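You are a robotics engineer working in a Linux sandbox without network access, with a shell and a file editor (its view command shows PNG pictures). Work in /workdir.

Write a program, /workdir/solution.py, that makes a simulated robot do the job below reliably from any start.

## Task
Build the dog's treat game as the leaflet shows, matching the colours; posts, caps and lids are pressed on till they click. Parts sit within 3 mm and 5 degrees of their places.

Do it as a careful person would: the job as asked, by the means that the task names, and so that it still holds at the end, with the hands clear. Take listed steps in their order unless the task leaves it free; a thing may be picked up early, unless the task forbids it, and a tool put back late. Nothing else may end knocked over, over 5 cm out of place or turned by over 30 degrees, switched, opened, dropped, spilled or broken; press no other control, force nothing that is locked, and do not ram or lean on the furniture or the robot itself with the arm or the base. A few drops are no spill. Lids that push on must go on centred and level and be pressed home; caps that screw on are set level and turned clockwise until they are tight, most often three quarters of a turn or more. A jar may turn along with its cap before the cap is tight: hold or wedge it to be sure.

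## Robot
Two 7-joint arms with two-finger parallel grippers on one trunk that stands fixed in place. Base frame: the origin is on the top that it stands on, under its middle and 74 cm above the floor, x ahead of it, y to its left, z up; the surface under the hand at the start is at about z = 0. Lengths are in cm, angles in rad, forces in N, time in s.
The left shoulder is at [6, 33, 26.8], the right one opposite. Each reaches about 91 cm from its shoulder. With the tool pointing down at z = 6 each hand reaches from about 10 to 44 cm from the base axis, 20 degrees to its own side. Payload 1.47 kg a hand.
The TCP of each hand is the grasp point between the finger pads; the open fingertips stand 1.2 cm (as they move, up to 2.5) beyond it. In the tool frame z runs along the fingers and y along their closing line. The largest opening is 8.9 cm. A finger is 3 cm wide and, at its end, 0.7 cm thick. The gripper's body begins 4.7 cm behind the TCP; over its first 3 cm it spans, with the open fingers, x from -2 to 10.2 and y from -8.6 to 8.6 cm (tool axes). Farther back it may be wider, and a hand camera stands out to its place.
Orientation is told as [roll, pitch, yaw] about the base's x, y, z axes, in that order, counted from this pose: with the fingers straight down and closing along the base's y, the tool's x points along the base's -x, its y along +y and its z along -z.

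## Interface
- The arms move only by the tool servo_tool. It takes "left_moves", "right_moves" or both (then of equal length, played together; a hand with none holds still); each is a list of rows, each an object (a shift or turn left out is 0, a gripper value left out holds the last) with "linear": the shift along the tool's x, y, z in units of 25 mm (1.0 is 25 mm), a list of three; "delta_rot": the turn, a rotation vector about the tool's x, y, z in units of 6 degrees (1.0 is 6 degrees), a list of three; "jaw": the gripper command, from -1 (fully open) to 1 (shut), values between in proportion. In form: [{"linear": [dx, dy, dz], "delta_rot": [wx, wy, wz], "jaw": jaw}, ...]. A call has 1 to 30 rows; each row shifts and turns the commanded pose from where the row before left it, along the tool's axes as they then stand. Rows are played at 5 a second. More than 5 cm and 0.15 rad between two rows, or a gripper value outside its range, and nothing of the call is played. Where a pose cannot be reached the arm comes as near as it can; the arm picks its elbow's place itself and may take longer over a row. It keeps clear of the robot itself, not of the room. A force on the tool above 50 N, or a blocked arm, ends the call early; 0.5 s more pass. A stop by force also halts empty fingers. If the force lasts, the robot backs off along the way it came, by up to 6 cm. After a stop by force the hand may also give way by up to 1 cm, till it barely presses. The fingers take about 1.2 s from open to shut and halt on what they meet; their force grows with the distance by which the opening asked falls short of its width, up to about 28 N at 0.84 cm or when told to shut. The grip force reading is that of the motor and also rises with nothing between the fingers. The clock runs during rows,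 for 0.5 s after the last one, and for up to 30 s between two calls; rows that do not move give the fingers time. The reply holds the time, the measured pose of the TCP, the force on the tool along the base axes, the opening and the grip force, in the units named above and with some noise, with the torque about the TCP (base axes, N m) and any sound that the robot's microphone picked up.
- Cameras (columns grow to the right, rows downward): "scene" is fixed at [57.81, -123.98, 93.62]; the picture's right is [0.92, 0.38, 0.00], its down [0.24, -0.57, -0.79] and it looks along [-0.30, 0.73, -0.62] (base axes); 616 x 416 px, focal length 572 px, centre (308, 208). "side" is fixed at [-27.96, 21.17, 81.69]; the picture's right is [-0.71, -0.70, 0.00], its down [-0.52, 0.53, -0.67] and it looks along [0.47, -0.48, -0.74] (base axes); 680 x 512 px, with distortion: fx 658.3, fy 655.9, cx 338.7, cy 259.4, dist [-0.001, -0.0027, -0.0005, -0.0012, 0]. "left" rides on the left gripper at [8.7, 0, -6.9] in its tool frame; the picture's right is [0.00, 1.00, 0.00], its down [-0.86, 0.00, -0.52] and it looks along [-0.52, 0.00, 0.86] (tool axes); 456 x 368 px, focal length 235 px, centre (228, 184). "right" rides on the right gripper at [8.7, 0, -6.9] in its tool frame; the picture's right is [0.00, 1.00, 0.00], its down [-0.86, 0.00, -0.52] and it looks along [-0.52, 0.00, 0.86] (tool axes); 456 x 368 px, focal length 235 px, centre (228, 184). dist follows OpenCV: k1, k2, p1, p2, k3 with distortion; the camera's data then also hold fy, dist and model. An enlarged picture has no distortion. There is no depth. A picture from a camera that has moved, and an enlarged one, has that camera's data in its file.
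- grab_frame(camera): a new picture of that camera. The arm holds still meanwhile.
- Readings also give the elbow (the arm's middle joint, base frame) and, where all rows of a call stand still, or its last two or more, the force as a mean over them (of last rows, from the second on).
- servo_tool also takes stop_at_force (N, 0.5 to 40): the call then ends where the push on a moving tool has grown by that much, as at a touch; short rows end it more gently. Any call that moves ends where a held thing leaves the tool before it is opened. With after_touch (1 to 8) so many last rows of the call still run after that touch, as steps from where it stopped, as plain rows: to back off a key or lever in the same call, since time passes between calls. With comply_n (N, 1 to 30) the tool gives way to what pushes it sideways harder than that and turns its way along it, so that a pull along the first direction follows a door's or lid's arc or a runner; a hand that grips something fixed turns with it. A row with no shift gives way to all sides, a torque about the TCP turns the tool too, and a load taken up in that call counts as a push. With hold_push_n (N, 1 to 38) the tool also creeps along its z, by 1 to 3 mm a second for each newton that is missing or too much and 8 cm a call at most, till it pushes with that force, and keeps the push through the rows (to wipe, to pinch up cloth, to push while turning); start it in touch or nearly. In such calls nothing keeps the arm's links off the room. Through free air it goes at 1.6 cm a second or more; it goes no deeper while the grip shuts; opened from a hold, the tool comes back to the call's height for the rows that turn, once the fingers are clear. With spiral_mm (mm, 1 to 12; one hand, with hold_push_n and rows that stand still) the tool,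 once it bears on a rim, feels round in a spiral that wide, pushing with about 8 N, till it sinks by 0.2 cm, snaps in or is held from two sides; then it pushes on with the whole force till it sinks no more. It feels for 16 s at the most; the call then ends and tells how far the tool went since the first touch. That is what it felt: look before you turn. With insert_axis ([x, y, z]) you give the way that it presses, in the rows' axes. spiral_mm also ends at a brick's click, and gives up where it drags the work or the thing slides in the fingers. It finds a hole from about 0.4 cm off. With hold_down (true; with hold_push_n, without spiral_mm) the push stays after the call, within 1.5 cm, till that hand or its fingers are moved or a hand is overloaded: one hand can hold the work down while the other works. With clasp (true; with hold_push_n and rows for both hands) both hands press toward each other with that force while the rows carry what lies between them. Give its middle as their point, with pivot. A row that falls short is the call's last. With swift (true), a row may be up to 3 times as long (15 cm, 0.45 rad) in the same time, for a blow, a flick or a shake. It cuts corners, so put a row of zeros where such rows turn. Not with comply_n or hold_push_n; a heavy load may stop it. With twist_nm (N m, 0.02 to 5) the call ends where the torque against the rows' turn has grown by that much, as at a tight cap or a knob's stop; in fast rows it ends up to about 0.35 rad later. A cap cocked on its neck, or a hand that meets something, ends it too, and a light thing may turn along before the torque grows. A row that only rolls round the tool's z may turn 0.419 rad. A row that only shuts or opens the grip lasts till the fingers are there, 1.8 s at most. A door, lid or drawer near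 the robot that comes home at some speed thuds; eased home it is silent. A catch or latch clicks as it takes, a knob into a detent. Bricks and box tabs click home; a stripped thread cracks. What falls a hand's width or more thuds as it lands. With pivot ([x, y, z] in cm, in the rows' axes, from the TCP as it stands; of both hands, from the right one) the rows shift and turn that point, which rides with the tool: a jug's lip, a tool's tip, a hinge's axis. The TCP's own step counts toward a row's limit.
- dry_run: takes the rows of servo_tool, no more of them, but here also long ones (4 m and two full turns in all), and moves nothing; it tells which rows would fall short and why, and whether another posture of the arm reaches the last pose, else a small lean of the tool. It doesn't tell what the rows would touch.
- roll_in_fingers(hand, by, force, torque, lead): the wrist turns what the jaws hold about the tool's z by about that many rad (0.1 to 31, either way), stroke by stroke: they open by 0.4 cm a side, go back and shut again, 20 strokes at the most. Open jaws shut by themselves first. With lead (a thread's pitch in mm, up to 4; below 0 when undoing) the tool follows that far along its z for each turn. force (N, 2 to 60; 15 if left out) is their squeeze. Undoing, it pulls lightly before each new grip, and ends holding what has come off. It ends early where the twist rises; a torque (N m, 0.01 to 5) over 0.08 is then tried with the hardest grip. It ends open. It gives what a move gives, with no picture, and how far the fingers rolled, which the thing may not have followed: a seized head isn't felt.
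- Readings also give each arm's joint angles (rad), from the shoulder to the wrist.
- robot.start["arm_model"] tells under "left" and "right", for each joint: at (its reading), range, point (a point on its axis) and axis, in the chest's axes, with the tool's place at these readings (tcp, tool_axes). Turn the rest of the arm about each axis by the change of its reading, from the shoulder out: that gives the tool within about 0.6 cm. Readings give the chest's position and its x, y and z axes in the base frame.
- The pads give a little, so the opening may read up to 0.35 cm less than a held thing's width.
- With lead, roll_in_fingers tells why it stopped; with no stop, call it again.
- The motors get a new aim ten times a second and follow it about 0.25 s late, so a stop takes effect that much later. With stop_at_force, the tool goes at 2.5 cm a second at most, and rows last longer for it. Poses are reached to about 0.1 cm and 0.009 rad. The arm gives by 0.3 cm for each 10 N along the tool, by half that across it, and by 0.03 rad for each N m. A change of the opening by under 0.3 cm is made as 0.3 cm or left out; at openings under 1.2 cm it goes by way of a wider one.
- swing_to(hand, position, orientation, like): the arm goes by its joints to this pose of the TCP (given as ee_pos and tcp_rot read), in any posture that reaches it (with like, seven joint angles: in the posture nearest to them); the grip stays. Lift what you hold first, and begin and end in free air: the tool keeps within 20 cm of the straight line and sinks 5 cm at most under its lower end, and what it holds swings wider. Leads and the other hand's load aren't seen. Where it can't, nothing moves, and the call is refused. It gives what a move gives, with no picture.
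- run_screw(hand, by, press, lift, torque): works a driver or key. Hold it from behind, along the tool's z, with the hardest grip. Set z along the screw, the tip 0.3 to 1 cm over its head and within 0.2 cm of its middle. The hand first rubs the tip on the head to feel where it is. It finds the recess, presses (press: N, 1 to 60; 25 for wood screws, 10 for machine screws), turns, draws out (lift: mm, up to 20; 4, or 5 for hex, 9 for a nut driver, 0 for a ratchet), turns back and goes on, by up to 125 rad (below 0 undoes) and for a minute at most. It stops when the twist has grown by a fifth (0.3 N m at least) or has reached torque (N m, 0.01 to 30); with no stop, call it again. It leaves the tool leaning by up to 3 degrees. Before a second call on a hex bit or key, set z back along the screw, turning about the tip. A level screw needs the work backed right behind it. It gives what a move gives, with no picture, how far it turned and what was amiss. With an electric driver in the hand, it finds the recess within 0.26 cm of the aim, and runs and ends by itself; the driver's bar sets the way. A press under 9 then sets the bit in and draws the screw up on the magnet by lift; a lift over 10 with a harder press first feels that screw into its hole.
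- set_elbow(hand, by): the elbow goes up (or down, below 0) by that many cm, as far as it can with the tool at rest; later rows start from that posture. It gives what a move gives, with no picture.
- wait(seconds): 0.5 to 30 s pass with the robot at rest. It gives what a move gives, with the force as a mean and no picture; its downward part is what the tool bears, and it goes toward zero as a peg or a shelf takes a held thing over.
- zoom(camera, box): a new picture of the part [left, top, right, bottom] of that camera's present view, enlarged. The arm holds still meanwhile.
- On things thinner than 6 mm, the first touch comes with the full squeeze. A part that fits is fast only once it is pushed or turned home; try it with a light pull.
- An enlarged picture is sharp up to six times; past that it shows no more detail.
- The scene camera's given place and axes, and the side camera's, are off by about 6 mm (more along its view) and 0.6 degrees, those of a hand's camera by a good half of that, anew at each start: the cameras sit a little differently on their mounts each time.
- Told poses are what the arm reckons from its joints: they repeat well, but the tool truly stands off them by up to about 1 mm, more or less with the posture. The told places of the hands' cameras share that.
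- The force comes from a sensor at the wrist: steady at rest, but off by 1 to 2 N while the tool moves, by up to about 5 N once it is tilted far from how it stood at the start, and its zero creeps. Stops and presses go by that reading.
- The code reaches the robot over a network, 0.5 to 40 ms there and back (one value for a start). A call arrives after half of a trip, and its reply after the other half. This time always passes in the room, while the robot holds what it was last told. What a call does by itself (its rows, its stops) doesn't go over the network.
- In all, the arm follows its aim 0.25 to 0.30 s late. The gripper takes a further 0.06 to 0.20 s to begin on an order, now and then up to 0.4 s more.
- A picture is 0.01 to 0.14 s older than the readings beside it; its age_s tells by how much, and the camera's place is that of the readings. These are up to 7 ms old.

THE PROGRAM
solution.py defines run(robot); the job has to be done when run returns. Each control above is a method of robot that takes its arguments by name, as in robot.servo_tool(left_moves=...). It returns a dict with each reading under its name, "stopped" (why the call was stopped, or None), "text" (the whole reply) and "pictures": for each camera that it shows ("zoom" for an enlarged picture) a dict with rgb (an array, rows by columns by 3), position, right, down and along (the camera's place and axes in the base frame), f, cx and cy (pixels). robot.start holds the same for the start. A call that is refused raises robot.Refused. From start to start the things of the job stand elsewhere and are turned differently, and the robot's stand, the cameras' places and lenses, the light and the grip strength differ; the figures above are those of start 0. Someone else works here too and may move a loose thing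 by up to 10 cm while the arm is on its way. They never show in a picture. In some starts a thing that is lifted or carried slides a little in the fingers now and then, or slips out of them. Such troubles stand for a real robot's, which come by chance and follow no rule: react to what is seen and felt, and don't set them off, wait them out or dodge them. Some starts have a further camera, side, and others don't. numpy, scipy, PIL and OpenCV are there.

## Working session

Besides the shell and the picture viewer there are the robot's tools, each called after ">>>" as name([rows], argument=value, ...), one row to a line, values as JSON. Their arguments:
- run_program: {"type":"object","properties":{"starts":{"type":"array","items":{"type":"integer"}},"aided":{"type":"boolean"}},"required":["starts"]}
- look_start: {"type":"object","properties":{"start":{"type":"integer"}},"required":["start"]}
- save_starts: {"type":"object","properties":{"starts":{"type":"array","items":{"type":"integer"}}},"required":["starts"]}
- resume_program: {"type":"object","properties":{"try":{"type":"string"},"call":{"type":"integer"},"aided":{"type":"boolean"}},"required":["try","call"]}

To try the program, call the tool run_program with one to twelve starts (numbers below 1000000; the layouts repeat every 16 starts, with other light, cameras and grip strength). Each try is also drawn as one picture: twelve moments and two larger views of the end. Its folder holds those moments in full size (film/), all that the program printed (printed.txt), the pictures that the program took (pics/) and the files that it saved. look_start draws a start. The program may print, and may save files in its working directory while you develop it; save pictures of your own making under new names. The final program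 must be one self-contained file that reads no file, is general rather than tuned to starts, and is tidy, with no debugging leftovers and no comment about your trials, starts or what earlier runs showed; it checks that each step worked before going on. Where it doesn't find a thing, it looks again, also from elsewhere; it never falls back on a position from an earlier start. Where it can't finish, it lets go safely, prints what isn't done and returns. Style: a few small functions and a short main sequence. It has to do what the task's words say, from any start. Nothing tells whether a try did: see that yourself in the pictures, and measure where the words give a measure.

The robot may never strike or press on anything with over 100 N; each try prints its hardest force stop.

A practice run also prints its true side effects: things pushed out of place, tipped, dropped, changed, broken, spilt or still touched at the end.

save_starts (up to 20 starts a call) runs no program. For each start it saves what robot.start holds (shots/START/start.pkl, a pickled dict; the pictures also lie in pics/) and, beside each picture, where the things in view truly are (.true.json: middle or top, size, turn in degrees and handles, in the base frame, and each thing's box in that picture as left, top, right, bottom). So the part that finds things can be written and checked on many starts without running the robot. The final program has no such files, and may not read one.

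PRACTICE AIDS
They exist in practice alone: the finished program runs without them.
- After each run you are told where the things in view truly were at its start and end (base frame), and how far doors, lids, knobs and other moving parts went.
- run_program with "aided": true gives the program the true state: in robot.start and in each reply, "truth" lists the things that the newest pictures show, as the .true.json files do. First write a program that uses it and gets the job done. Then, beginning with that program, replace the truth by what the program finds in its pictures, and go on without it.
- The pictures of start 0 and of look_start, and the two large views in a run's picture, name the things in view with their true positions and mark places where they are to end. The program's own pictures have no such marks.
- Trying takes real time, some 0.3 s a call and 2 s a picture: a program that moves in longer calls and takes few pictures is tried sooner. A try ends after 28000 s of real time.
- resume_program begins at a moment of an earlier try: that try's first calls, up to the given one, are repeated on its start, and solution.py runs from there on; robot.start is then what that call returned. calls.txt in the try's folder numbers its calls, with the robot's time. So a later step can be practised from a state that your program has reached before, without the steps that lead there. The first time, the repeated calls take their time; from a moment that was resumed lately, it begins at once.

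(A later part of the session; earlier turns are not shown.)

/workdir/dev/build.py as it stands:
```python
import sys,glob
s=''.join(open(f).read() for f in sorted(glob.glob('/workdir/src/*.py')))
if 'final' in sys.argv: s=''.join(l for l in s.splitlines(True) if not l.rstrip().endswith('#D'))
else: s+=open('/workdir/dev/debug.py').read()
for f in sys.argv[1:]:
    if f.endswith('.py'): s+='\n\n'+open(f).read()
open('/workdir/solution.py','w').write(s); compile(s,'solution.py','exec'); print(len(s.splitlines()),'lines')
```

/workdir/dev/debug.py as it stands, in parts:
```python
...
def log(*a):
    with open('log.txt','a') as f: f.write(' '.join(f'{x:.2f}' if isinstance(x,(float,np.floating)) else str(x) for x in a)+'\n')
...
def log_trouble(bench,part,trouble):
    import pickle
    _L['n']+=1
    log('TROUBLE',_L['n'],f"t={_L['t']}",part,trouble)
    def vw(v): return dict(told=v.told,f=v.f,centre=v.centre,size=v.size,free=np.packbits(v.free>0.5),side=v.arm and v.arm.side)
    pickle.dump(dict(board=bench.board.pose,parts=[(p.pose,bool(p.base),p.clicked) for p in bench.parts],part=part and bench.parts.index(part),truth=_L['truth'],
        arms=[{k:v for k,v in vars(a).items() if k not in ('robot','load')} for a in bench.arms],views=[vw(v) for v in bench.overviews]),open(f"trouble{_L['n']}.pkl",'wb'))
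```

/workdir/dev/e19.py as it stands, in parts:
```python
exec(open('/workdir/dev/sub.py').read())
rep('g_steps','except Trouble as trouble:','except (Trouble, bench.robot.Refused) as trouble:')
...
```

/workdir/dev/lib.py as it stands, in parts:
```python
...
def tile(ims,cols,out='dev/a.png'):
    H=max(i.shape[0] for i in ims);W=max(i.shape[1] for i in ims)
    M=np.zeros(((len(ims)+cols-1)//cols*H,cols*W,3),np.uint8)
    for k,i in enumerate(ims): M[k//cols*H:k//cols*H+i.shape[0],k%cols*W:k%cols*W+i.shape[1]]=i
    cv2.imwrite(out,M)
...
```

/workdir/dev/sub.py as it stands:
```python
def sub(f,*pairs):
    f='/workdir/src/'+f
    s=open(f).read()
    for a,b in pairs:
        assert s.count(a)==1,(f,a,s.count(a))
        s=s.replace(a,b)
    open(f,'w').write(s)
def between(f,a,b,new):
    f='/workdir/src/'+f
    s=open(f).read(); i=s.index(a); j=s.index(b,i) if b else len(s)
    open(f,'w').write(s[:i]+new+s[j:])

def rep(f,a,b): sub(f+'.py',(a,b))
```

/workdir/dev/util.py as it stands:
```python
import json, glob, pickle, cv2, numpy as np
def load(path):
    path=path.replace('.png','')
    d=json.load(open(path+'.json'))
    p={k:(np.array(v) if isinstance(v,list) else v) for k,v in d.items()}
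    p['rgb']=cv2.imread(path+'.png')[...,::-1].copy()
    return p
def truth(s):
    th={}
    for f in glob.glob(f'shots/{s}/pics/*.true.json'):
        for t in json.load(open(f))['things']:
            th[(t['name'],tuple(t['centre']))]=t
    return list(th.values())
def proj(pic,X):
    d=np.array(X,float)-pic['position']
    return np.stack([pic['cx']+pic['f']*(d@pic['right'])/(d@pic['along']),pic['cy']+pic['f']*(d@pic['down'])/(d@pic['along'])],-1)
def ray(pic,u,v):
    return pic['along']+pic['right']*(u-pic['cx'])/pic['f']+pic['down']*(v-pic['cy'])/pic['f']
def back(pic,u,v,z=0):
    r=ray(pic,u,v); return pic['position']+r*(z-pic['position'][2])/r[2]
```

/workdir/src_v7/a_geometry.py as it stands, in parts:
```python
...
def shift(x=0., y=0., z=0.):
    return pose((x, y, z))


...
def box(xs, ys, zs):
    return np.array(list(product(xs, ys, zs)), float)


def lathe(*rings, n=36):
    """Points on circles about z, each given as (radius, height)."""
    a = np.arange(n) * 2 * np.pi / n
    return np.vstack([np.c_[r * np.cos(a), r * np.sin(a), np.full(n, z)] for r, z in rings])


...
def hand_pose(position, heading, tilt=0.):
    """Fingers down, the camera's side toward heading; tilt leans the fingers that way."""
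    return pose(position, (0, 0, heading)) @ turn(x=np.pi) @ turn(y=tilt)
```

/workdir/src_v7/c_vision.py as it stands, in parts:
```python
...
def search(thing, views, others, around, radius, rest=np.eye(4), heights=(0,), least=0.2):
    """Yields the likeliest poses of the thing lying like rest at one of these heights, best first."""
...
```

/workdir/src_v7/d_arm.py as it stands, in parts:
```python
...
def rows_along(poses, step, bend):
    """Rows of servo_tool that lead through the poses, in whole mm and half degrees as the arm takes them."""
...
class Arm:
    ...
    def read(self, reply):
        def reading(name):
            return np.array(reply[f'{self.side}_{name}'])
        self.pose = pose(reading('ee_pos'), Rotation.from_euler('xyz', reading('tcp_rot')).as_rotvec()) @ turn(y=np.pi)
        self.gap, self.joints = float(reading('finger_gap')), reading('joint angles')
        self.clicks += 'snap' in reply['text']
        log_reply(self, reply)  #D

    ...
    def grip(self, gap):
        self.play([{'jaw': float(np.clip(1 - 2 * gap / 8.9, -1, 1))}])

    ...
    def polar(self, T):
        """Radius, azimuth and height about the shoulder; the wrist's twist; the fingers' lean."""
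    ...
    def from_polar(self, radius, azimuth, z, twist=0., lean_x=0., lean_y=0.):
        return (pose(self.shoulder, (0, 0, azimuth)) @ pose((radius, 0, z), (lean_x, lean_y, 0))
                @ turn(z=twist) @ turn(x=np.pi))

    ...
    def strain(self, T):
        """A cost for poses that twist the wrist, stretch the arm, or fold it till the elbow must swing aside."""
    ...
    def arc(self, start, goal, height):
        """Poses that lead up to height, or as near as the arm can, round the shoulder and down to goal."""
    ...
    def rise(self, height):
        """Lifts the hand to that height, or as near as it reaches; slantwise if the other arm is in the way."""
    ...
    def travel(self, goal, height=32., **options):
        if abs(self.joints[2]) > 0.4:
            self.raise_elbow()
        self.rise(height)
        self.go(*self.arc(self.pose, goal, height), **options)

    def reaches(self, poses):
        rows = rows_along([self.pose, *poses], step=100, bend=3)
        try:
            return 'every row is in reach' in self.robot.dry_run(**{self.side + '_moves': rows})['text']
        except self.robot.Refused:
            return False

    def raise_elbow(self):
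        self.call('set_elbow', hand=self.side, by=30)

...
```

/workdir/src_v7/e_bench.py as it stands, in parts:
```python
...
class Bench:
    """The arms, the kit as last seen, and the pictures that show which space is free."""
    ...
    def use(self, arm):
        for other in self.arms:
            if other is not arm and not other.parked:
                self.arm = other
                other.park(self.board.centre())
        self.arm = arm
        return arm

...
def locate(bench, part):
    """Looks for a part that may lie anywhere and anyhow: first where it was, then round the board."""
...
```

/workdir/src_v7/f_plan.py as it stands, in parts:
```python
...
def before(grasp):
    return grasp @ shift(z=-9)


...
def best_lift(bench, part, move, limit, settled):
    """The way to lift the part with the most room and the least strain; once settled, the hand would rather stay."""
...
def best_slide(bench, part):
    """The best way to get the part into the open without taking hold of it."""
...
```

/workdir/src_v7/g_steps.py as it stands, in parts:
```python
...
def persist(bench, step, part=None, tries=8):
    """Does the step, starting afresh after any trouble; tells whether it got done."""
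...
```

View /workdir/dev/a.png

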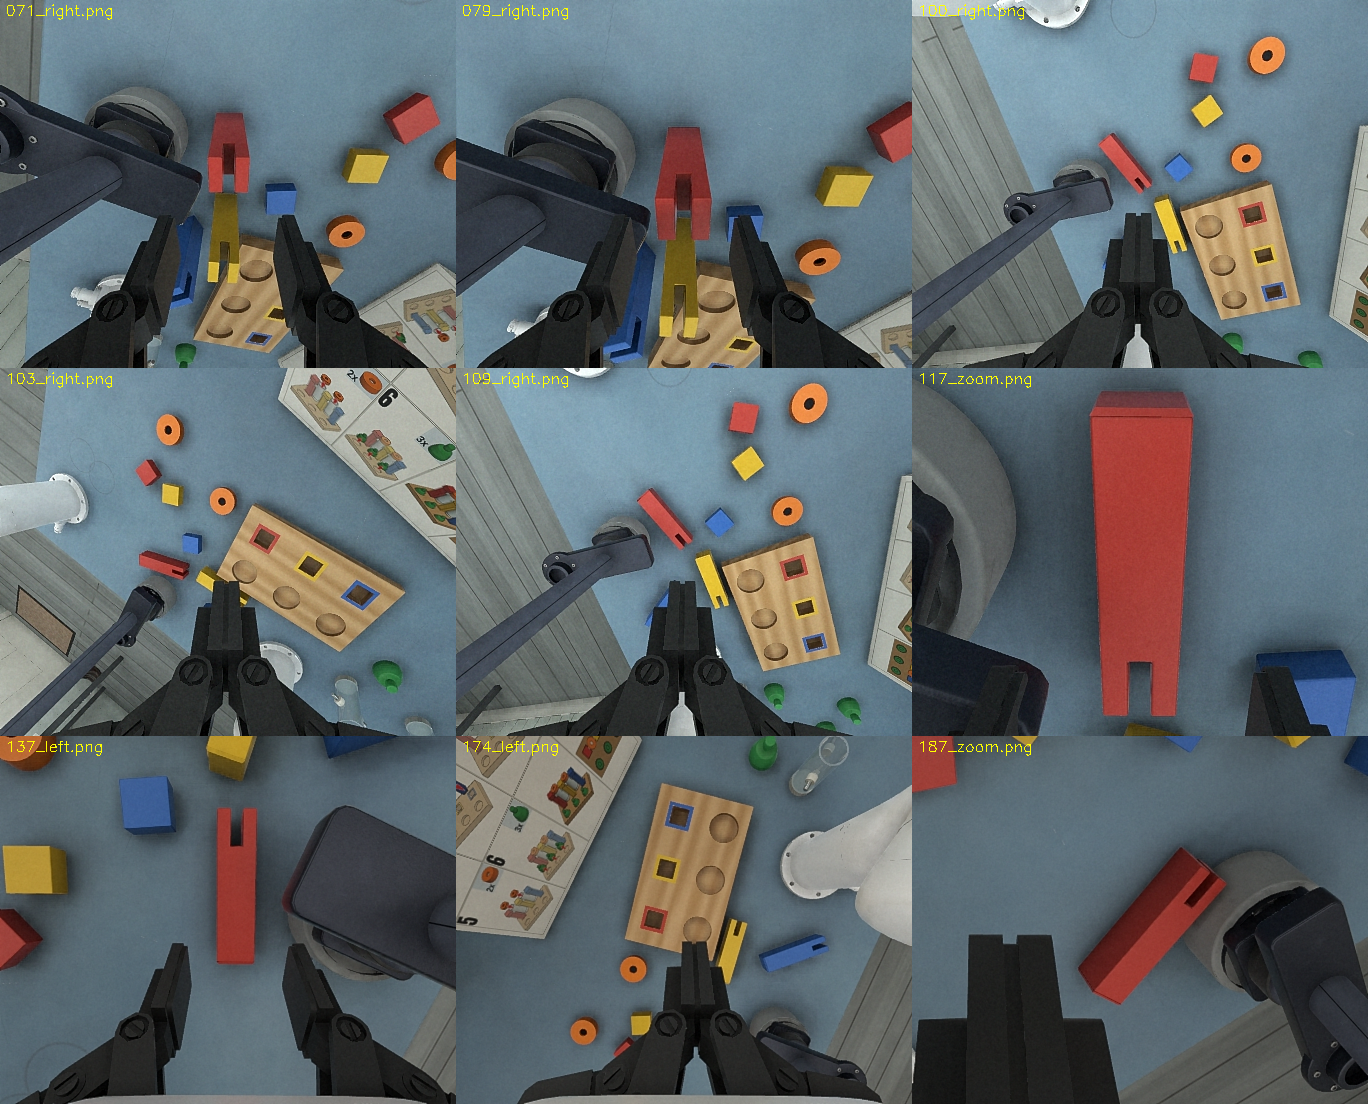

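```bash
cd /workdir && python3 - <<'EOF'
exec(open('/workdir/dev/sub.py').read())
rep('d_arm', """        try:
            return 'every row is in reach' in self.robot.dry_run(**{self.side + '_moves': rows})['text']
""", """        try:
            text = self.robot.dry_run(**{self.side + '_moves': rows})['text']  #D
            if 'every row is in reach' not in text: log('   dry', len(rows), text[:700])  #D
            return 'every row is in reach' in text  #D
            return 'every row is in reach' in self.robot.dry_run(**{self.side + '_moves': rows})['text']
""")
EOF
cat > dev/x9.py <<'EOF'
def run(robot):
    bench = Bench(robot)
    persist(bench, survey, tries=3)
    log_trouble(bench, bench.parts[0], 'snapshot')
    for part in bench.parts[:3]:
        locate(bench, part)
    log_trouble(bench, bench.parts[0], 'snapshot')
    persist(bench, build_in, bench.parts[0], tries=1)
EOF
python3 dev/build.py dev/x9.py
```

```text
1482 lines
```

>>> resume_program(try="041_start5010", call=78, aided=true)

```text
start 5010: the program ran to its end; ended at 346 s after 149 calls; force stops 0; side effects: none; picture: runs/042_start5010/film.png
truly, at the start (base frame, cm): treat game board middle [27.7, -22.5, 1.4], turned -83.0 degrees; green cup middle [22.8, -48.1, 2.3], turned 89.0 degrees; green cup middle [40.2, -56.3, 2.3], turned 123.0 degrees; green cup middle [34.4, -65.0, 2.3], turned 92.0 degrees; treat tube middle [14.2, -46.1, 5.0], turned -98.0 degrees; treat tube middle [17.2, -61.5, 5.0], turned -114.0 degrees; red post middle [8.6, 5.0, 6.0], turned -65.0 degrees; red post cap middle [26.1, 14.6, 1.0], turned -114.0 degrees; yellow post middle [12.9, -5.1, 6.0], turned -69.0 degrees; yellow post cap middle [25.6, 7.9, 1.0], turned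 -66.0 degrees; blue post middle [9.9, -11.3, 6.0], turned -129.0 degrees; blue post cap middle [18.9, -0.9, 1.0], turned -62.0 degrees; orange lid middle [30.9, -1.8, 0.8], turned 94.0 degrees; orange lid middle [35.7, 13.8, 0.8], turned 70.0 degrees; leaflet middle [56.6, -22.7, 13.3], turned -97.0 degrees
truly, at the end (base frame, cm): treat game board middle [27.7, -22.5, 1.4], turned -83.0 degrees; green cup middle [22.8, -48.1, 2.3], turned 89.0 degrees; green cup middle [40.2, -56.3, 2.3], turned 123.0 degrees; green cup middle [34.4, -65.0, 2.3], turned 92.0 degrees; treat tube middle [14.2, -46.1, 5.0], turned -98.0 degrees; treat tube middle [17.2, -61.5, 5.0], turned -114.0 degrees; red post middle [53.7, 2.1, 1.5], turned 108.0 degrees; red post cap middle [26.1, 14.6, 1.0], turned -114.0 degrees; yellow post middle [15.0, -12.1, 1.5], turned 96.0 degrees; yellow post cap middle [25.6, 7.9, 1.0], turned -66.0 degrees; blue post middle [3.6, -16.1, 1.5], turned 42.0 degrees; blue post cap middle [18.9, -0.9, 1.0], turned -62.0 degrees; orange lid middle [30.9, -1.8, 0.8], turned 94.0 degrees; orange lid middle [35.7, 13.8, 0.8], turned 70.0 degrees; leaflet middle [56.7, -22.8, 13.3], turned -97.0 degrees
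red post: it slipped out of the fingers
```

```bash
cd /workdir && grep -v "search\|^find\|^orient" runs/042_start5010/log.txt | cut -c1-700 | tail -50; ls runs/042_start5010
```

```text
fit#1 t=155.7 board 0.19 [ 26.84 -24.36   1.15] -98.68
fit#2 t=155.7 board 0.97 [ 28.07 -22.57   1.67] -82.87
fit#3 t=184.1 board 0.98 [ 27.8  -22.49   1.5 ] -82.87
mount [ 0.11 -0.01  0.27] [-0.09 -0.27 -0.14]
TROUBLE 1 t=184.1 red post snapshot
fit#4 t=201.7 board 0.97 [ 27.85 -22.5    1.47] -82.89
fit#5 t=215.7 red post 0.98 [9.66 2.35 1.32] 91.18 [7.17 7.8  1.22][ 86.2  -54.97  87.23]
    truth red post [ 0.06  0.05 -0.18] 90 89
error red post [17.31 18.97 -5.32] [ 13.97 -89.23  13.38]
fit#6 t=224.1 board 0.96 [ 27.85 -22.49   1.46] -82.90
fit#7 t=238.2 yellow post 0.95 [ 15.15 -12.07   1.4 ] -130.78 [14.54 -6.1   1.44][-64.49  71.94  65.4 ]
    truth yellow post [ 0.15  0.03 -0.1 ] 90 90
error yellow post [11.91 15.31 -5.33] [ -0.72 -89.92  -1.23]
fit#8 t=245.5 board 0.96 [ 27.86 -22.5    1.44] -82.85
fit#9 t=259.5 blue post 0.97 [  3.55 -16.15   1.29] 14.58 [  8.02 -12.14   1.34][-32.81 -85.07 -32.72]
    truth blue post [-0.05 -0.05 -0.21] 90 90
error blue post [-18.92 -27.33  -5.21] [ 42.78  82.15 -43.28]
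TROUBLE 2 t=259.5 red post snapshot
===== red post
plan red post left 62.02 stand [35.43 -1.41  2.89  0.27 -0.04  0.14] [49.   -0.6   2.89  1.3  -0.14  0.04]
fit#10 t=276.6 red post 0.89 [9.31 1.97 1.23] 104.91
plan red post left 53.20 stand [35.76 -1.42  2.62  0.27 -0.04  0.14] [49.   -0.6   2.89  1.3  -0.14  0.04]
last look 0.97 0.09
carry 33
set down [ 0.03 -0.01  0.14] [ 0.14  0.45  0.42  2.12 -0.06  0.66  1.27]
plan red post left 11.39 stand [49.16 -0.59  3.11  1.29 -0.5   0.15] [49.   -0.6  11.42  1.3   1.01 -0.28]
fit#11 t=316.5 red post 0.89 [43.    1.78  1.12] -166.37
plan red post left 22.93 stand [49.35 -0.61  2.38  1.31 -0.   -0.  ] [49.   -0.6   2.76  1.3  -0.   -0.  ]
fit#12 t=326.5 red post 0.89 [43.11  1.87  1.18] -155.91
plan red post left 12.87 stand [49.39 -0.61  2.45  1.31 -0.   -0.  ] [49.   -0.6   2.81  1.3   0.   -0.  ]
last look 0.98 0.07
carry 27.81
   ! t=341.4 stopped in row 7 (left hand): the held thing left the tool; the commanded pose is now the measured one ['heard: thud']
TROUBLE 3 t=341.4 red post it slipped out of the fingers
calls.txt
film
film.png
fit001.jpg
fit002.jpg
fit003.jpg
fit004.jpg
fit005.jpg
fit006.jpg
fit007.jpg
fit008.jpg
fit009.jpg
fit010.jpg
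fit011.jpg
fit012.jpg
log.txt
moves.txt
pics
printed.txt
solution.py
trouble1.pkl
trouble2.pkl
trouble3.pkl
```

```bash
cd /workdir && cat > dev/x9.py <<'EOF'
def run(robot):
    bench = Bench(robot)
    persist(bench, survey, tries=3)
    for part in bench.parts[:3]:
        if not persist(bench, build_in, part, tries=5): break
EOF
python3 dev/build.py dev/x9.py
```

```text
1479 lines
```

>>> run_program(starts=[5010], aided=true)

```text
start 5010: the program ran to its end; ended at 372 s after 263 calls; force stops 0; side effects: none; picture: runs/043_start5010/film.png
truly, at the start (base frame, cm): treat game board middle [27.7, -22.5, 1.4], turned -83.0 degrees; green cup middle [22.8, -48.1, 2.3], turned 89.0 degrees; green cup middle [40.2, -56.3, 2.3], turned 123.0 degrees; green cup middle [34.4, -65.0, 2.3], turned 92.0 degrees; treat tube middle [14.2, -46.1, 5.0], turned -98.0 degrees; treat tube middle [17.2, -61.5, 5.0], turned -114.0 degrees; red post middle [8.6, 5.0, 6.0], turned -65.0 degrees; red post cap middle [26.1, 14.6, 1.0], turned -114.0 degrees; yellow post middle [12.9, -5.1, 6.0], turned -69.0 degrees; yellow post cap middle [25.6, 7.9, 1.0], turned -66.0 degrees; blue post middle [9.9, -11.3, 6.0], turned -129.0 degrees; blue post cap middle [18.9, -0.9, 1.0], turned -62.0 degrees; orange lid middle [30.9, -1.8, 0.8], turned 94.0 degrees; orange lid middle [35.7, 13.8, 0.8], turned 70.0 degrees; leaflet middle [56.6, -22.7, 13.3], turned -97.0 degrees
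truly, at the end (base frame, cm): treat game board middle [27.8, -22.3, 1.4], turned -83.0 degrees; green cup middle [22.8, -48.1, 2.3], turned 89.0 degrees; green cup middle [40.2, -56.3, 2.3], turned 123.0 degrees; green cup middle [34.4, -65.0, 2.3], turned 92.0 degrees; treat tube middle [14.2, -46.1, 5.0], turned -98.0 degrees; treat tube middle [17.2, -61.5, 5.0], turned -114.0 degrees; red post middle [30.5, -12.3, 6.9], turned -83.0 degrees; red post cap middle [26.1, 14.6, 1.0], turned -114.0 degrees; yellow post middle [31.8, -21.8, 6.9], turned -83.0 degrees; yellow post cap middle [25.6, 7.9, 1.0], turned -66.0 degrees; blue post middle [33.0, -31.3, 6.9], turned -82.0 degrees; blue post cap middle [18.9, -0.9, 1.0], turned -62.0 degrees; orange lid middle [30.9, -1.8, 0.8], turned 94.0 degrees; orange lid middle [35.7, 13.8, 0.8], turned 70.0 degrees; leaflet middle [56.6, -22.7, 13.3], turned -97.0 degrees
blue post: it slipped out of the fingers
blue post: it slipped out of the fingers
```

```bash
cd /workdir && cat > dev/x10.py <<'EOF'
def run(robot):
    bench = Bench(robot)
    persist(bench, survey, tries=3)
    for part in bench.parts[:3]:
        locate(bench, part)
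    for part in bench.parts[:3]:
        if part.colour == 'yellow': continue
        for move in ('stand', 'slide'):
            for a in bench.arms: a.beyond = []
            for _ in range(10):
                plan = best_slide(bench, part) if move == 'slide' else best_lift(bench, part, move, np.inf, False)
                if not plan: break
                arm = bench.use(plan.arm)
                there = [*arm.arc(arm.pose, before(plan.grasp), 32), plan.grasp]
                down = [shift(z=z) @ plan.release for z in (12, 9, 6, 3, 0)]
                onward = down[::-1] if move == 'slide' else arm.arc(plan.grasp, down[0], 26) + down[1:]
                log('PLAN', part, arm.side, plan.total, plan.move, plan.grasp[:3, 3], arm.polar(plan.grasp), arm.polar(plan.release), len(there))
                arm.reaches(there + onward)
                arm.beyond.append(plan.grasp)
EOF
python3 dev/build.py dev/x10.py
```

```text
1493 lines
```

>>> resume_program(try="041_start5010", call=78, aided=true)

```text
start 5010: the program ran to its end; ended at 305 s after 135 calls; force stops 0; side effects: none; picture: runs/044_start5010/film.png
truly, at the start (base frame, cm): treat game board middle [27.7, -22.5, 1.4], turned -83.0 degrees; green cup middle [22.8, -48.1, 2.3], turned 89.0 degrees; green cup middle [40.2, -56.3, 2.3], turned 123.0 degrees; green cup middle [34.4, -65.0, 2.3], turned 92.0 degrees; treat tube middle [14.2, -46.1, 5.0], turned -98.0 degrees; treat tube middle [17.2, -61.5, 5.0], turned -114.0 degrees; red post middle [8.6, 5.0, 6.0], turned -65.0 degrees; red post cap middle [26.1, 14.6, 1.0], turned -114.0 degrees; yellow post middle [12.9, -5.1, 6.0], turned -69.0 degrees; yellow post cap middle [25.6, 7.9, 1.0], turned -66.0 degrees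; blue post middle [9.9, -11.3, 6.0], turned -129.0 degrees; blue post cap middle [18.9, -0.9, 1.0], turned -62.0 degrees; orange lid middle [30.9, -1.8, 0.8], turned 94.0 degrees; orange lid middle [35.7, 13.8, 0.8], turned 70.0 degrees; leaflet middle [56.6, -22.7, 13.3], turned -97.0 degrees
truly, at the end (base frame, cm): treat game board middle [27.7, -22.5, 1.4], turned -83.0 degrees; green cup middle [22.8, -48.1, 2.3], turned 89.0 degrees; green cup middle [40.2, -56.3, 2.3], turned 123.0 degrees; green cup middle [34.4, -65.0, 2.3], turned 92.0 degrees; treat tube middle [14.2, -46.1, 5.0], turned -98.0 degrees; treat tube middle [17.2, -61.5, 5.0], turned -114.0 degrees; red post middle [9.6, 2.3, 1.5], turned 114.0 degrees; red post cap middle [26.1, 14.6, 1.0], turned -114.0 degrees; yellow post middle [15.0, -12.1, 1.5], turned 96.0 degrees; yellow post cap middle [25.6, 7.9, 1.0], turned -66.0 degrees; blue post middle [3.6, -16.1, 1.5], turned 42.0 degrees; blue post cap middle [18.9, -0.9, 1.0], turned -62.0 degrees; orange lid middle [30.9, -1.8, 0.8], turned 94.0 degrees; orange lid middle [35.7, 13.8, 0.8], turned 70.0 degrees
```

```bash
cd /workdir && grep "PLAN\|dry" runs/044_start5010/log.txt | sed -E 's/ +/ /g' | cut -c1-420
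```

```text
PLAN red post right 43.64 stand [12.07 -2.86 3.06] [30.75 1.37 3.06 0.63 0.44 -0.61] [49. -1.08 11.68 1.3 -0.79 0.22] 11
PLAN red post right 49.94 stand [11.68 -2. 2.89] [31.51 1.39 2.89 0.61 0.09 -0.12] [49. -1.08 2.89 -1.84 -0.14 0.04] 11
PLAN red post left 50.02 stand [11.68 -2. 2.89] [35.46 -1.41 2.89 0.27 -0.04 0.14] [49. -0.6 2.89 1.3 -0.14 0.04] 11
PLAN red post right 55.63 stand [11.68 -2. 2.89] [31.51 1.39 2.89 -2.53 0.09 -0.12] [49. -1.08 2.89 1.3 -0.14 0.04] 11
PLAN red post right 56.53 stand [9.92 1.82 3.11] [35.04 1.46 3.11 0.54 0.31 -0.51] [49. -1.08 6.52 1.3 -0.94 0.26] 11
PLAN red post right 57.17 stand [11.53 -1.69 2.73] [31.8 1.4 2.73 0.61 0. 0. ] [49. -1.08 2.73 -1.84 -0. 0. ] 11
PLAN red post right 58.87 stand [11.44 -1.48 2.89] [31.99 1.4 2.89 0.6 -0.09 0.12] [49. -1.08 2.89 -1.84 0.14 -0.04] 11
PLAN red post left 60.22 stand [11.53 -1.69 2.73] [35.13 -1.41 2.73 0.27 -0. -0. ] [49. -0.6 2.73 1.3 -0. -0. ] 11
PLAN red post left 60.82 stand [11.81 -2.29 3.02] [35.76 -1.41 3.02 0.27 -0.08 0.29] [49. -0.6 3.02 1.3 -0.29 0.08] 11
PLAN red post left 65.02 stand [11.44 -1.48 2.89] [34.9 -1.41 2.89 0.28 0.04 -0.14] [49. -0.6 2.89 1.3 0.14 -0.04] 11
PLAN red post left 42.01 drag [11. 1.77 6.38] [31.63 -1.41 6.38 -2.12 -0.51 0.31] [25.93 -1.27 6.38 -2.26 -0.46 0.38] 11
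PLAN red post left 43.89 drag [11. 2.85 6.38] [30.56 -1.41 6.38 -1.34 -0.58 -0.14] [24.9 -1.26 6.38 -1.49 -0.6 -0.05] 11
PLAN red post right 44.89 drag [11. 2.85 6.38] [36.2 1.43 6.38 2.1 0.52 0.3 ] [43.01 1.39 6.38 2.14 0.5 0.32] 11
PLAN red post right 46.81 drag [11. 1.77 6.38] [35.13 1.43 6.38 1.32 0.58 -0.15] [41.94 1.39 6.38 1.36 0.59 -0.12] 11
PLAN red post left 46.83 drag [9.98 2.99 6.3 ] [30.27 -1.44 6.3 -0.52 -0.15 -0.26] [24.46 -1.3 6.3 -0.67 -0.19 -0.24] 11
PLAN red post right 49.02 drag [9.15 3.61 6.38] [36.75 1.48 6.38 -2.66 -0.28 0.53] [43.47 1.44 6.38 -2.61 -0.3 0.52] 11
 dry 16 right hand would fall short: row 10, 11, 12, 13, 14, 15, 16 (row 10: the arm would meet the other arm; short by 13.4 cm and 0.0 rad; no clear posture reaches the last pose from here; it does with the tool turned by [0.105, 0.209, -0.105] rad about the base axes)
PLAN red post left 51.14 drag [10.69 3.31 6.38] [30.06 -1.41 6.38 -0.94 -0.49 -0.35] [24.76 -0.98 6.38 -1.38 -0.59 -0.11] 11
PLAN red post right 51.66 drag [11.1 2.31 6.38] [35.68 1.43 6.38 1.71 0.59 0.09] [42.62 1.45 6.38 1.69 0.6 0.07] 11
PLAN red post left 51.74 drag [11.1 2.31 6.38] [31.11 -1.41 6.38 -1.74 -0.59 0.1 ] [24.24 -1.36 6.38 -1.78 -0.59 0.13] 11
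PLAN red post right 53.80 drag [10.69 3.31 6.38] [36.61 1.44 6.38 2.48 0.37 0.48] [47.57 1.27 6.38 2.65 0.28 0.53] 11
PLAN blue post left 60.85 stand [ 3.3 -16.44 3.11] [49.52 -1.63 3.11 -0.78 0.37 0.37] [49. -0.6 6.42 1.3 1.01 -0.28] 11
 dry 25 left hand would fall short: row 8, 9, 10, 11, 12, 13, 14 (row 8: the arm would meet the other arm; short by 2.1 cm and 0.052 rad; another posture of the arm reaches the last pose)
PLAN blue post left 63.57 stand [ -0.5 -19.85 3.11] [53.25 -1.69 3.11 2.42 0.39 0.45] [49. -0.6 11.52 1.3 -0.94 0.26] 11
 dry 25 left hand would fall short: row 8, 9, 10, 11, 12, 13, 14 (row 8: the arm would meet the other arm; short by 4.6 cm and 0.052 rad; another posture of the arm reaches the last pose)
PLAN blue post right 64.47 stand [ -0.69 -20.02 2.94] [14.6 2.05 2.94 -1.32 -0.87 -0.23] [49. -1.08 11.77 1.3 -0.65 0.18] 11
PLAN blue post left 64.66 stand [ -0.62 -19.95 3.06] [53.37 -1.7 3.06 2.43 0.49 0.57] [49. -0.6 11.68 1.3 -0.79 0.22] 11
 dry 25 left hand would fall short: row 8, 9, 10, 11, 12, 13, 14 (row 8: the arm would meet the other arm; short by 9.8 cm and 0.105 rad; another posture of the arm reaches the last pose)
PLAN blue post right 65.24 stand [ -0.71 -20.04 2.77] [14.6 2.05 2.77 -1.32 -1.02 -0.26] [49. -1.08 11.8 1.3 -0.5 0.14] 11
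 dry 25 right hand would fall short: row 11 (row 11: joint 1, 7 at its end (1 is at the shoulder); short by 0.4 cm and 0.0 rad; another posture of the arm reaches the last pose)
PLAN blue post right 66.23 stand [ -0.62 -19.95 3.06] [14.63 2.04 3.06 -1.31 -0.72 -0.19] [49. -1.08 11.68 1.3 -0.79 0.22] 11
PLAN blue post left 67.65 stand [ 3.03 -16.68 2.94] [49.77 -1.63 2.94 2.36 0.63 0.64] [49. -0.6 6.77 1.3 -0.65 0.18] 11
 dry 25 left hand would fall short: row 8, 9, 10, 11, 12, 13, 14 (row 8: the arm would meet the other arm; short by 7.0 cm and 0.105 rad; another posture of the arm reaches the last pose)
PLAN blue post left 69.40 stand [ 3.01 -16.7 2.77] [49.79 -1.63 2.77 2.36 0.74 0.75] [49. -0.6 6.8 1.3 -0.5 0.14] 11
 dry 25 left hand would fall short: row 8, 9, 10, 11, 12, 13, 14 (row 8: the arm would meet the other arm; short by 15.5 cm and 0.175 rad; another posture of the arm reaches the last pose)
PLAN blue post left 69.49 stand [ 0.34 -19.09 2.73] [52.4 -1.68 2.73 -0.73 0. -0. ] [49. -0.6 2.73 1.3 0. -0. ] 11
 dry 25 left hand would fall short: row 9, 10, 11, 12, 13, 14 (row 9: the arm would meet the other arm; short by 10.6 cm and 0.279 rad; another posture of the arm reaches the last pose)
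PLAN blue post left 70.43 stand [ 0.51 -18.94 2.89] [52.23 -1.68 2.89 -0.73 -0.1 -0.11] [49. -0.6 2.89 1.3 0.14 -0.04] 11
 dry 25 left hand would fall short: row 9, 10, 11, 12, 13, 14, 15, 16 (row 9: the arm would meet the other arm; short by 6.3 cm and 0.157 rad; another posture of the arm reaches the last pose)
```

```bash
cd /workdir && cat > solution.py <<'EOF'
def run(robot):
    print(robot.start['text'][:600])
    r = robot.wait(seconds=0.5)
    for s in ('left', 'right'):
        print(s, r[s + '_ee_pos'], r[s + '_tcp_rot'], r[s + '_joint angles'], r[s + '_elbow'])
EOF
```

```text
(no output)
```

>>> resume_program(try="041_start5010", call=100, aided=true)

```text
start 5010: the program ran to its end; ended at 153 s after 1 calls; force stops 0; side effects: none; picture: runs/045_start5010/film.png
truly, at the start (base frame, cm): treat game board middle [27.7, -22.5, 1.4], turned -83.0 degrees; green cup middle [22.8, -48.1, 2.3], turned 89.0 degrees; green cup middle [40.2, -56.3, 2.3], turned 123.0 degrees; green cup middle [34.4, -65.0, 2.3], turned 92.0 degrees; treat tube middle [14.2, -46.1, 5.0], turned -98.0 degrees; treat tube middle [17.2, -61.5, 5.0], turned -114.0 degrees; red post middle [8.6, 5.0, 6.0], turned -65.0 degrees; red post cap middle [26.1, 14.6, 1.0], turned -114.0 degrees; yellow post middle [12.9, -5.1, 6.0], turned -69.0 degrees; yellow post cap middle [25.6, 7.9, 1.0], turned -66.0 degrees; blue post middle [9.9, -11.3, 6.0], turned -129.0 degrees; blue post cap middle [18.9, -0.9, 1.0], turned -62.0 degrees; orange lid middle [30.9, -1.8, 0.8], turned 94.0 degrees; orange lid middle [35.7, 13.8, 0.8], turned 70.0 degrees; leaflet middle [56.6, -22.7, 13.3], turned -97.0 degrees
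truly, at the end (base frame, cm): treat game board middle [27.7, -22.5, 1.4], turned -83.0 degrees; green cup middle [22.8, -48.1, 2.3], turned 89.0 degrees; green cup middle [40.2, -56.3, 2.3], turned 123.0 degrees; green cup middle [34.4, -65.0, 2.3], turned 92.0 degrees; treat tube middle [14.2, -46.1, 5.0], turned -98.0 degrees; treat tube middle [17.2, -61.5, 5.0], turned -114.0 degrees; red post middle [9.6, 2.3, 1.5], turned 114.0 degrees; red post cap middle [26.1, 14.6, 1.0], turned -114.0 degrees; yellow post middle [15.0, -12.1, 1.5], turned 96.0 degrees; yellow post cap middle [25.6, 7.9, 1.0], turned -66.0 degrees; blue post middle [3.6, -16.1, 1.5], turned 42.0 degrees; blue post cap middle [18.9, -0.9, 1.0], turned -62.0 degrees; orange lid middle [30.9, -1.8, 0.8], turned 94.0 degrees; orange lid middle [35.7, 13.8, 0.8], turned 70.0 degrees
right hand would fall short: row 11 (row 11: the arm would meet the robot's body; short by 3.0 cm and 0.0 rad; another posture of the arm reaches the last pose)
left [33.13, 39.97, 45.02] [-0.002, -0.002, -2.894] [-0.098, -0.565, -0.089, 1.904, -0.051, 1.803, 0.063] [-5.29, 32.4, 54.3]
right [9.52, 2.75, 11.73] [0.003, 0.0, -1.14] [1.051, -0.211, 0.429, 2.597, 0.124, 0.74, -0.621] [3.4, -33.19, 56.49]
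```

>>> resume_program(try="041_start5010", call=126, aided=true)

```text
start 5010: the program ran to its end; ended at 188 s after 1 calls; force stops 0; side effects: none; picture: runs/046_start5010/film.png
truly, at the start (base frame, cm): treat game board middle [27.7, -22.5, 1.4], turned -83.0 degrees; green cup middle [22.8, -48.1, 2.3], turned 89.0 degrees; green cup middle [40.2, -56.3, 2.3], turned 123.0 degrees; green cup middle [34.4, -65.0, 2.3], turned 92.0 degrees; treat tube middle [14.2, -46.1, 5.0], turned -98.0 degrees; treat tube middle [17.2, -61.5, 5.0], turned -114.0 degrees; red post middle [8.6, 5.0, 6.0], turned -65.0 degrees; red post cap middle [26.1, 14.6, 1.0], turned -114.0 degrees; yellow post middle [12.9, -5.1, 6.0], turned -69.0 degrees; yellow post cap middle [25.6, 7.9, 1.0], turned -66.0 degrees; blue post middle [9.9, -11.3, 6.0], turned -129.0 degrees; blue post cap middle [18.9, -0.9, 1.0], turned -62.0 degrees; orange lid middle [30.9, -1.8, 0.8], turned 94.0 degrees; orange lid middle [35.7, 13.8, 0.8], turned 70.0 degrees; leaflet middle [56.6, -22.7, 13.3], turned -97.0 degrees
truly, at the end (base frame, cm): treat game board middle [27.7, -22.5, 1.4], turned -83.0 degrees; green cup middle [22.8, -48.1, 2.3], turned 89.0 degrees; green cup middle [40.2, -56.3, 2.3], turned 123.0 degrees; green cup middle [34.4, -65.0, 2.3], turned 92.0 degrees; treat tube middle [14.2, -46.1, 5.0], turned -98.0 degrees; treat tube middle [17.2, -61.5, 5.0], turned -114.0 degrees; red post middle [9.6, 2.3, 1.5], turned 114.0 degrees; red post cap middle [26.1, 14.6, 1.0], turned -114.0 degrees; yellow post middle [15.0, -12.1, 1.5], turned 96.0 degrees; yellow post cap middle [25.6, 7.9, 1.0], turned -66.0 degrees; blue post middle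 [3.6, -16.1, 1.5], turned 42.0 degrees; blue post cap middle [18.9, -0.9, 1.0], turned -62.0 degrees; orange lid middle [30.9, -1.8, 0.8], turned 94.0 degrees; orange lid middle [35.7, 13.8, 0.8], turned 70.0 degrees
right hand would fall short: row 11 (row 11: the arm would meet the robot's body; short by 3.9 cm and 0.0 rad; no clear posture reaches the last pose from here)
left [33.16, 39.94, 45.13] [-0.002, 0.003, -2.895] [1.873, -1.295, -0.469, 1.752, -0.805, 2.491, 1.292] [16.31, 58.0, 39.3]
right [16.14, -59.02, 45.12] [-0.004, 0.003, 1.939] [-0.213, -0.731, -0.508, 1.883, -0.349, 1.901, 0.478] [-10.3, -32.09, 51.69]
```

>>> resume_program(try="041_start5010", call=200, aided=true)

```text
start 5010: the program ran to its end; ended at 272 s after 1 calls; force stops 0; side effects: none; picture: runs/047_start5010/film.png
truly, at the start (base frame, cm): treat game board middle [27.7, -22.5, 1.4], turned -83.0 degrees; green cup middle [22.8, -48.1, 2.3], turned 89.0 degrees; green cup middle [40.2, -56.3, 2.3], turned 123.0 degrees; green cup middle [34.4, -65.0, 2.3], turned 92.0 degrees; treat tube middle [14.2, -46.1, 5.0], turned -98.0 degrees; treat tube middle [17.2, -61.5, 5.0], turned -114.0 degrees; red post middle [8.6, 5.0, 6.0], turned -65.0 degrees; red post cap middle [26.1, 14.6, 1.0], turned -114.0 degrees; yellow post middle [12.9, -5.1, 6.0], turned -69.0 degrees; yellow post cap middle [25.6, 7.9, 1.0], turned -66.0 degrees; blue post middle [9.9, -11.3, 6.0], turned -129.0 degrees; blue post cap middle [18.9, -0.9, 1.0], turned -62.0 degrees; orange lid middle [30.9, -1.8, 0.8], turned 94.0 degrees; orange lid middle [35.7, 13.8, 0.8], turned 70.0 degrees; leaflet middle [56.6, -22.7, 13.3], turned -97.0 degrees
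truly, at the end (base frame, cm): treat game board middle [27.7, -22.5, 1.4], turned -83.0 degrees; green cup middle [22.8, -48.1, 2.3], turned 89.0 degrees; green cup middle [40.2, -56.3, 2.3], turned 123.0 degrees; green cup middle [34.4, -65.0, 2.3], turned 92.0 degrees; treat tube middle [14.2, -46.1, 5.0], turned -98.0 degrees; treat tube middle [17.2, -61.5, 5.0], turned -114.0 degrees; red post middle [4.7, 7.2, 1.5], turned 114.0 degrees; red post cap middle [26.1, 14.6, 1.0], turned -114.0 degrees; yellow post middle [15.0, -12.1, 1.5], turned 96.0 degrees; yellow post cap middle [25.6, 7.9, 1.0], turned -66.0 degrees; blue post middle [3.6, -16.1, 1.5], turned 42.0 degrees; blue post cap middle [18.9, -0.9, 1.0], turned -62.0 degrees; orange lid middle [30.9, -1.8, 0.8], turned 94.0 degrees; orange lid middle [35.7, 13.8, 0.8], turned 70.0 degrees
left hand would fall short: row 12, 13, 14, 15, 16 (row 12: the arm would meet the robot's body; short by 2.6 cm and 0.0 rad; another posture of the arm reaches the last pose)
left [33.07, 39.87, 45.02] [0.007, 0.007, -2.899] [0.784, -0.754, -0.522, 1.887, -0.37, 1.906, 0.497] [-3.99, 46.7, 51.3]
right [16.14, -59.01, 45.12] [-0.004, 0.003, 1.939] [-0.215, -0.731, -0.506, 1.883, -0.349, 1.901, 0.476] [-10.3, -32.09, 51.69]
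```

```bash
cd /workdir && cat > dev/t27.py <<'EOF'
exec(open('/workdir/dev/lib.py').read())
from util import proj
ims=[]
for f,sc in (('runs/041_start5010/pics/020_scene',4),('runs/041_start5010/pics/100_right',2.5),('runs/041_start5010/pics/103_right',2.5),('runs/041_start5010/pics/137_left',1.4),('runs/041_start5010/pics/071_right',1.4),('runs/041_start5010/pics/174_left',2.5)):
    p=load(f); im=cv2.resize(p['rgb'][...,::-1],None,fx=sc,fy=sc,interpolation=cv2.INTER_CUBIC)
    im=np.uint8(255*(im/255)**0.6)
    for name,P in (eval(sys.argv[1]) if len(sys.argv)>1 else {'a':lathe((4.5,0),(4.5,3)),'b':box([0],[0],range(0,60,5))}).items():
        for u in proj(p,P)*sc: cv2.circle(im,tuple(np.int32(np.clip(u,-9999,9999))),2,(255,0,255),-1)
    c=np.int32(proj(p,[-1,0,10])*sc); x=int(np.clip(c[0]-260,0,im.shape[1]-520)); y=int(np.clip(c[1]-250,0,im.shape[0]-500))
    ims.append(im[y:y+500,x:x+520])
tile(ims,3)
EOF
python3 dev/t27.py
```

```text
(no output)
```

View /workdir/dev/a.png

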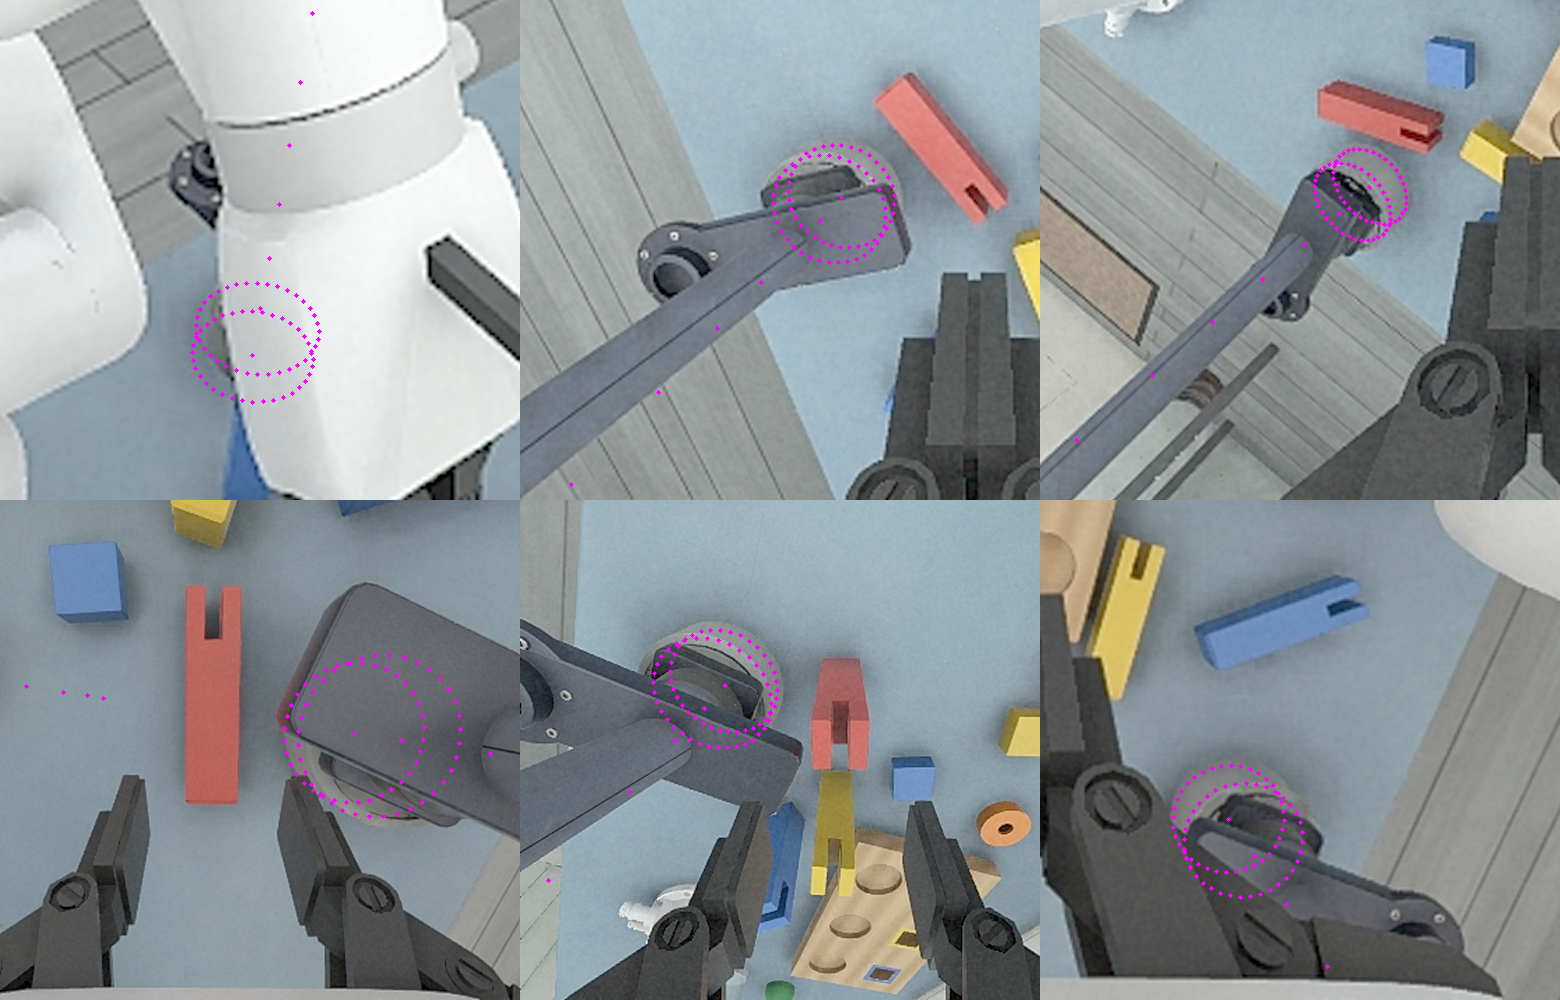

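```bash
cd /workdir && cat > dev/x11.py <<'EOF'
def run(robot):
    import pickle
    bench = Bench(robot); rng = np.random.default_rng(1); out = []
    for arm in bench.arms: arm.rise(34)
    for arm in bench.arms:
        bench.arm = arm
        arm.travel(arm.from_polar(33, 0, 45, 0, 0, -0.54), 42); arm.raise_elbow()
    for arm in bench.arms:
        other = bench.arms[1 - bench.arms.index(arm)]
        other.travel(other.from_polar(28, 1.2 * other.sign, 45), 42)
        arm.travel(arm.from_polar(33, -0.6 * arm.sign, 36), 42); arm.raise_elbow()
        for gap in (0, 5):
            arm.grip(gap); n = 0
            while n < 350:
                p = np.r_[rng.uniform(-4, 18), arm.sign * rng.uniform(-18, 22), rng.choice([2.8, 2.8, 6, 11])]
                T = hand_pose(p, rng.uniform(-np.pi, np.pi), rng.choice([0, 0, 0.15, -0.15, 0.3, -0.3, 0.45, 0.6, 0.9]))
                if not np.isfinite(arm.strain(T)): continue
                poses = [*arm.arc(arm.pose, before(T), 32), T]
                rows = rows_along([arm.pose, *poses], step=100, bend=3)
                try: text = robot.dry_run(**{arm.side + '_moves': rows})['text']
                except robot.Refused as e: text = 'refused ' + str(e)
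                out.append((arm.side, gap, poses, len(rows), text)); n += 1
    pickle.dump(out, open('probe.pkl', 'wb'))
EOF
python3 dev/build.py dev/x11.py
```

```text
1497 lines
```

>>> run_program(starts=[5010], aided=true)

```text
start 5010: the program ran to its end; ended at 60 s after 1421 calls; force stops 0; side effects: none; picture: runs/048_start5010/film.png
truly, at the start (base frame, cm): treat game board middle [27.7, -22.5, 1.4], turned -83.0 degrees; green cup middle [22.8, -48.1, 2.3], turned 89.0 degrees; green cup middle [40.2, -56.3, 2.3], turned 123.0 degrees; green cup middle [34.4, -65.0, 2.3], turned 92.0 degrees; treat tube middle [14.2, -46.1, 5.0], turned -98.0 degrees; treat tube middle [17.2, -61.5, 5.0], turned -114.0 degrees; red post middle [8.6, 5.0, 6.0], turned -65.0 degrees; red post cap middle [26.1, 14.6, 1.0], turned -114.0 degrees; yellow post middle [12.9, -5.1, 6.0], turned -69.0 degrees; yellow post cap middle [25.6, 7.9, 1.0], turned -66.0 degrees; blue post middle [9.9, -11.3, 6.0], turned -129.0 degrees; blue post cap middle [18.9, -0.9, 1.0], turned -62.0 degrees; orange lid middle [30.9, -1.8, 0.8], turned 94.0 degrees; orange lid middle [35.7, 13.8, 0.8], turned 70.0 degrees; leaflet middle [56.6, -22.7, 13.3], turned -97.0 degrees
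truly, at the end (base frame, cm): treat game board middle [27.7, -22.5, 1.4], turned -83.0 degrees; green cup middle [22.8, -48.1, 2.3], turned 89.0 degrees; green cup middle [40.2, -56.3, 2.3], turned 123.0 degrees; green cup middle [34.4, -65.0, 2.3], turned 92.0 degrees; treat tube middle [14.2, -46.1, 5.0], turned -98.0 degrees; treat tube middle [17.2, -61.5, 5.0], turned -114.0 degrees; red post middle [8.6, 5.0, 6.0], turned -65.0 degrees; red post cap middle [26.1, 14.6, 1.0], turned -114.0 degrees; yellow post middle [12.9, -5.1, 6.0], turned -69.0 degrees; yellow post cap middle [25.6, 7.9, 1.0], turned -66.0 degrees; blue post middle [9.9, -11.3, 6.0], turned -129.0 degrees; blue post cap middle [18.9, -0.9, 1.0], turned -62.0 degrees; orange lid middle [30.9, -1.8, 0.8], turned 94.0 degrees; orange lid middle [35.7, 13.8, 0.8], turned 70.0 degrees; leaflet middle [56.6, -22.7, 13.3], turned -97.0 degrees
```

```bash
cd /workdir && python3 - <<'EOF'
import pickle,re,collections
o=pickle.load(open('runs/048_start5010/probe.pkl','rb'))
C=collections.Counter()
for side,gap,poses,n,t in o:
    m=re.search(r'\(row (\d+): ([^;]*);',t)
    C[(n,re.sub(r'\d','',m.group(2))[:40],int(m.group(1))) if m else t[:40]]+=1
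for k,v in sorted(C.items(),key=str): print(k,v)
EOF
python3 dev/t27.py "{'a':lathe((5.1,0),(5.1,3)),'b':lathe((1.6,12),(1.6,20),(1.6,30),n=12),'c':box(np.linspace(-12,6,10),(-2.8,2.8),[12])}"
```

```text
every row is in reach 778
(11, "the arm would meet the robot's body", 10) 133
(11, "the arm would meet the robot's body", 11) 122
(11, "the arm would meet the robot's body", 6) 1
(11, "the arm would meet the robot's body", 7) 15
(11, "the arm would meet the robot's body", 8) 33
(11, "the arm would meet the robot's body", 9) 80
(11, 'joint  at its end ( is at the shoulder)', 10) 1
(11, 'joint ,  at its end ( is at the shoulder', 10) 13
(11, 'joint ,  at its end ( is at the shoulder', 11) 2
(11, 'joint , ,  at its end ( is at the should', 10) 1
(11, 'the arm is stretched', 9) 1
(11, 'the arm would meet the other arm', 10) 52
(11, 'the arm would meet the other arm', 7) 15
(11, 'the arm would meet the other arm', 8) 63
(11, 'the arm would meet the other arm', 9) 90
```

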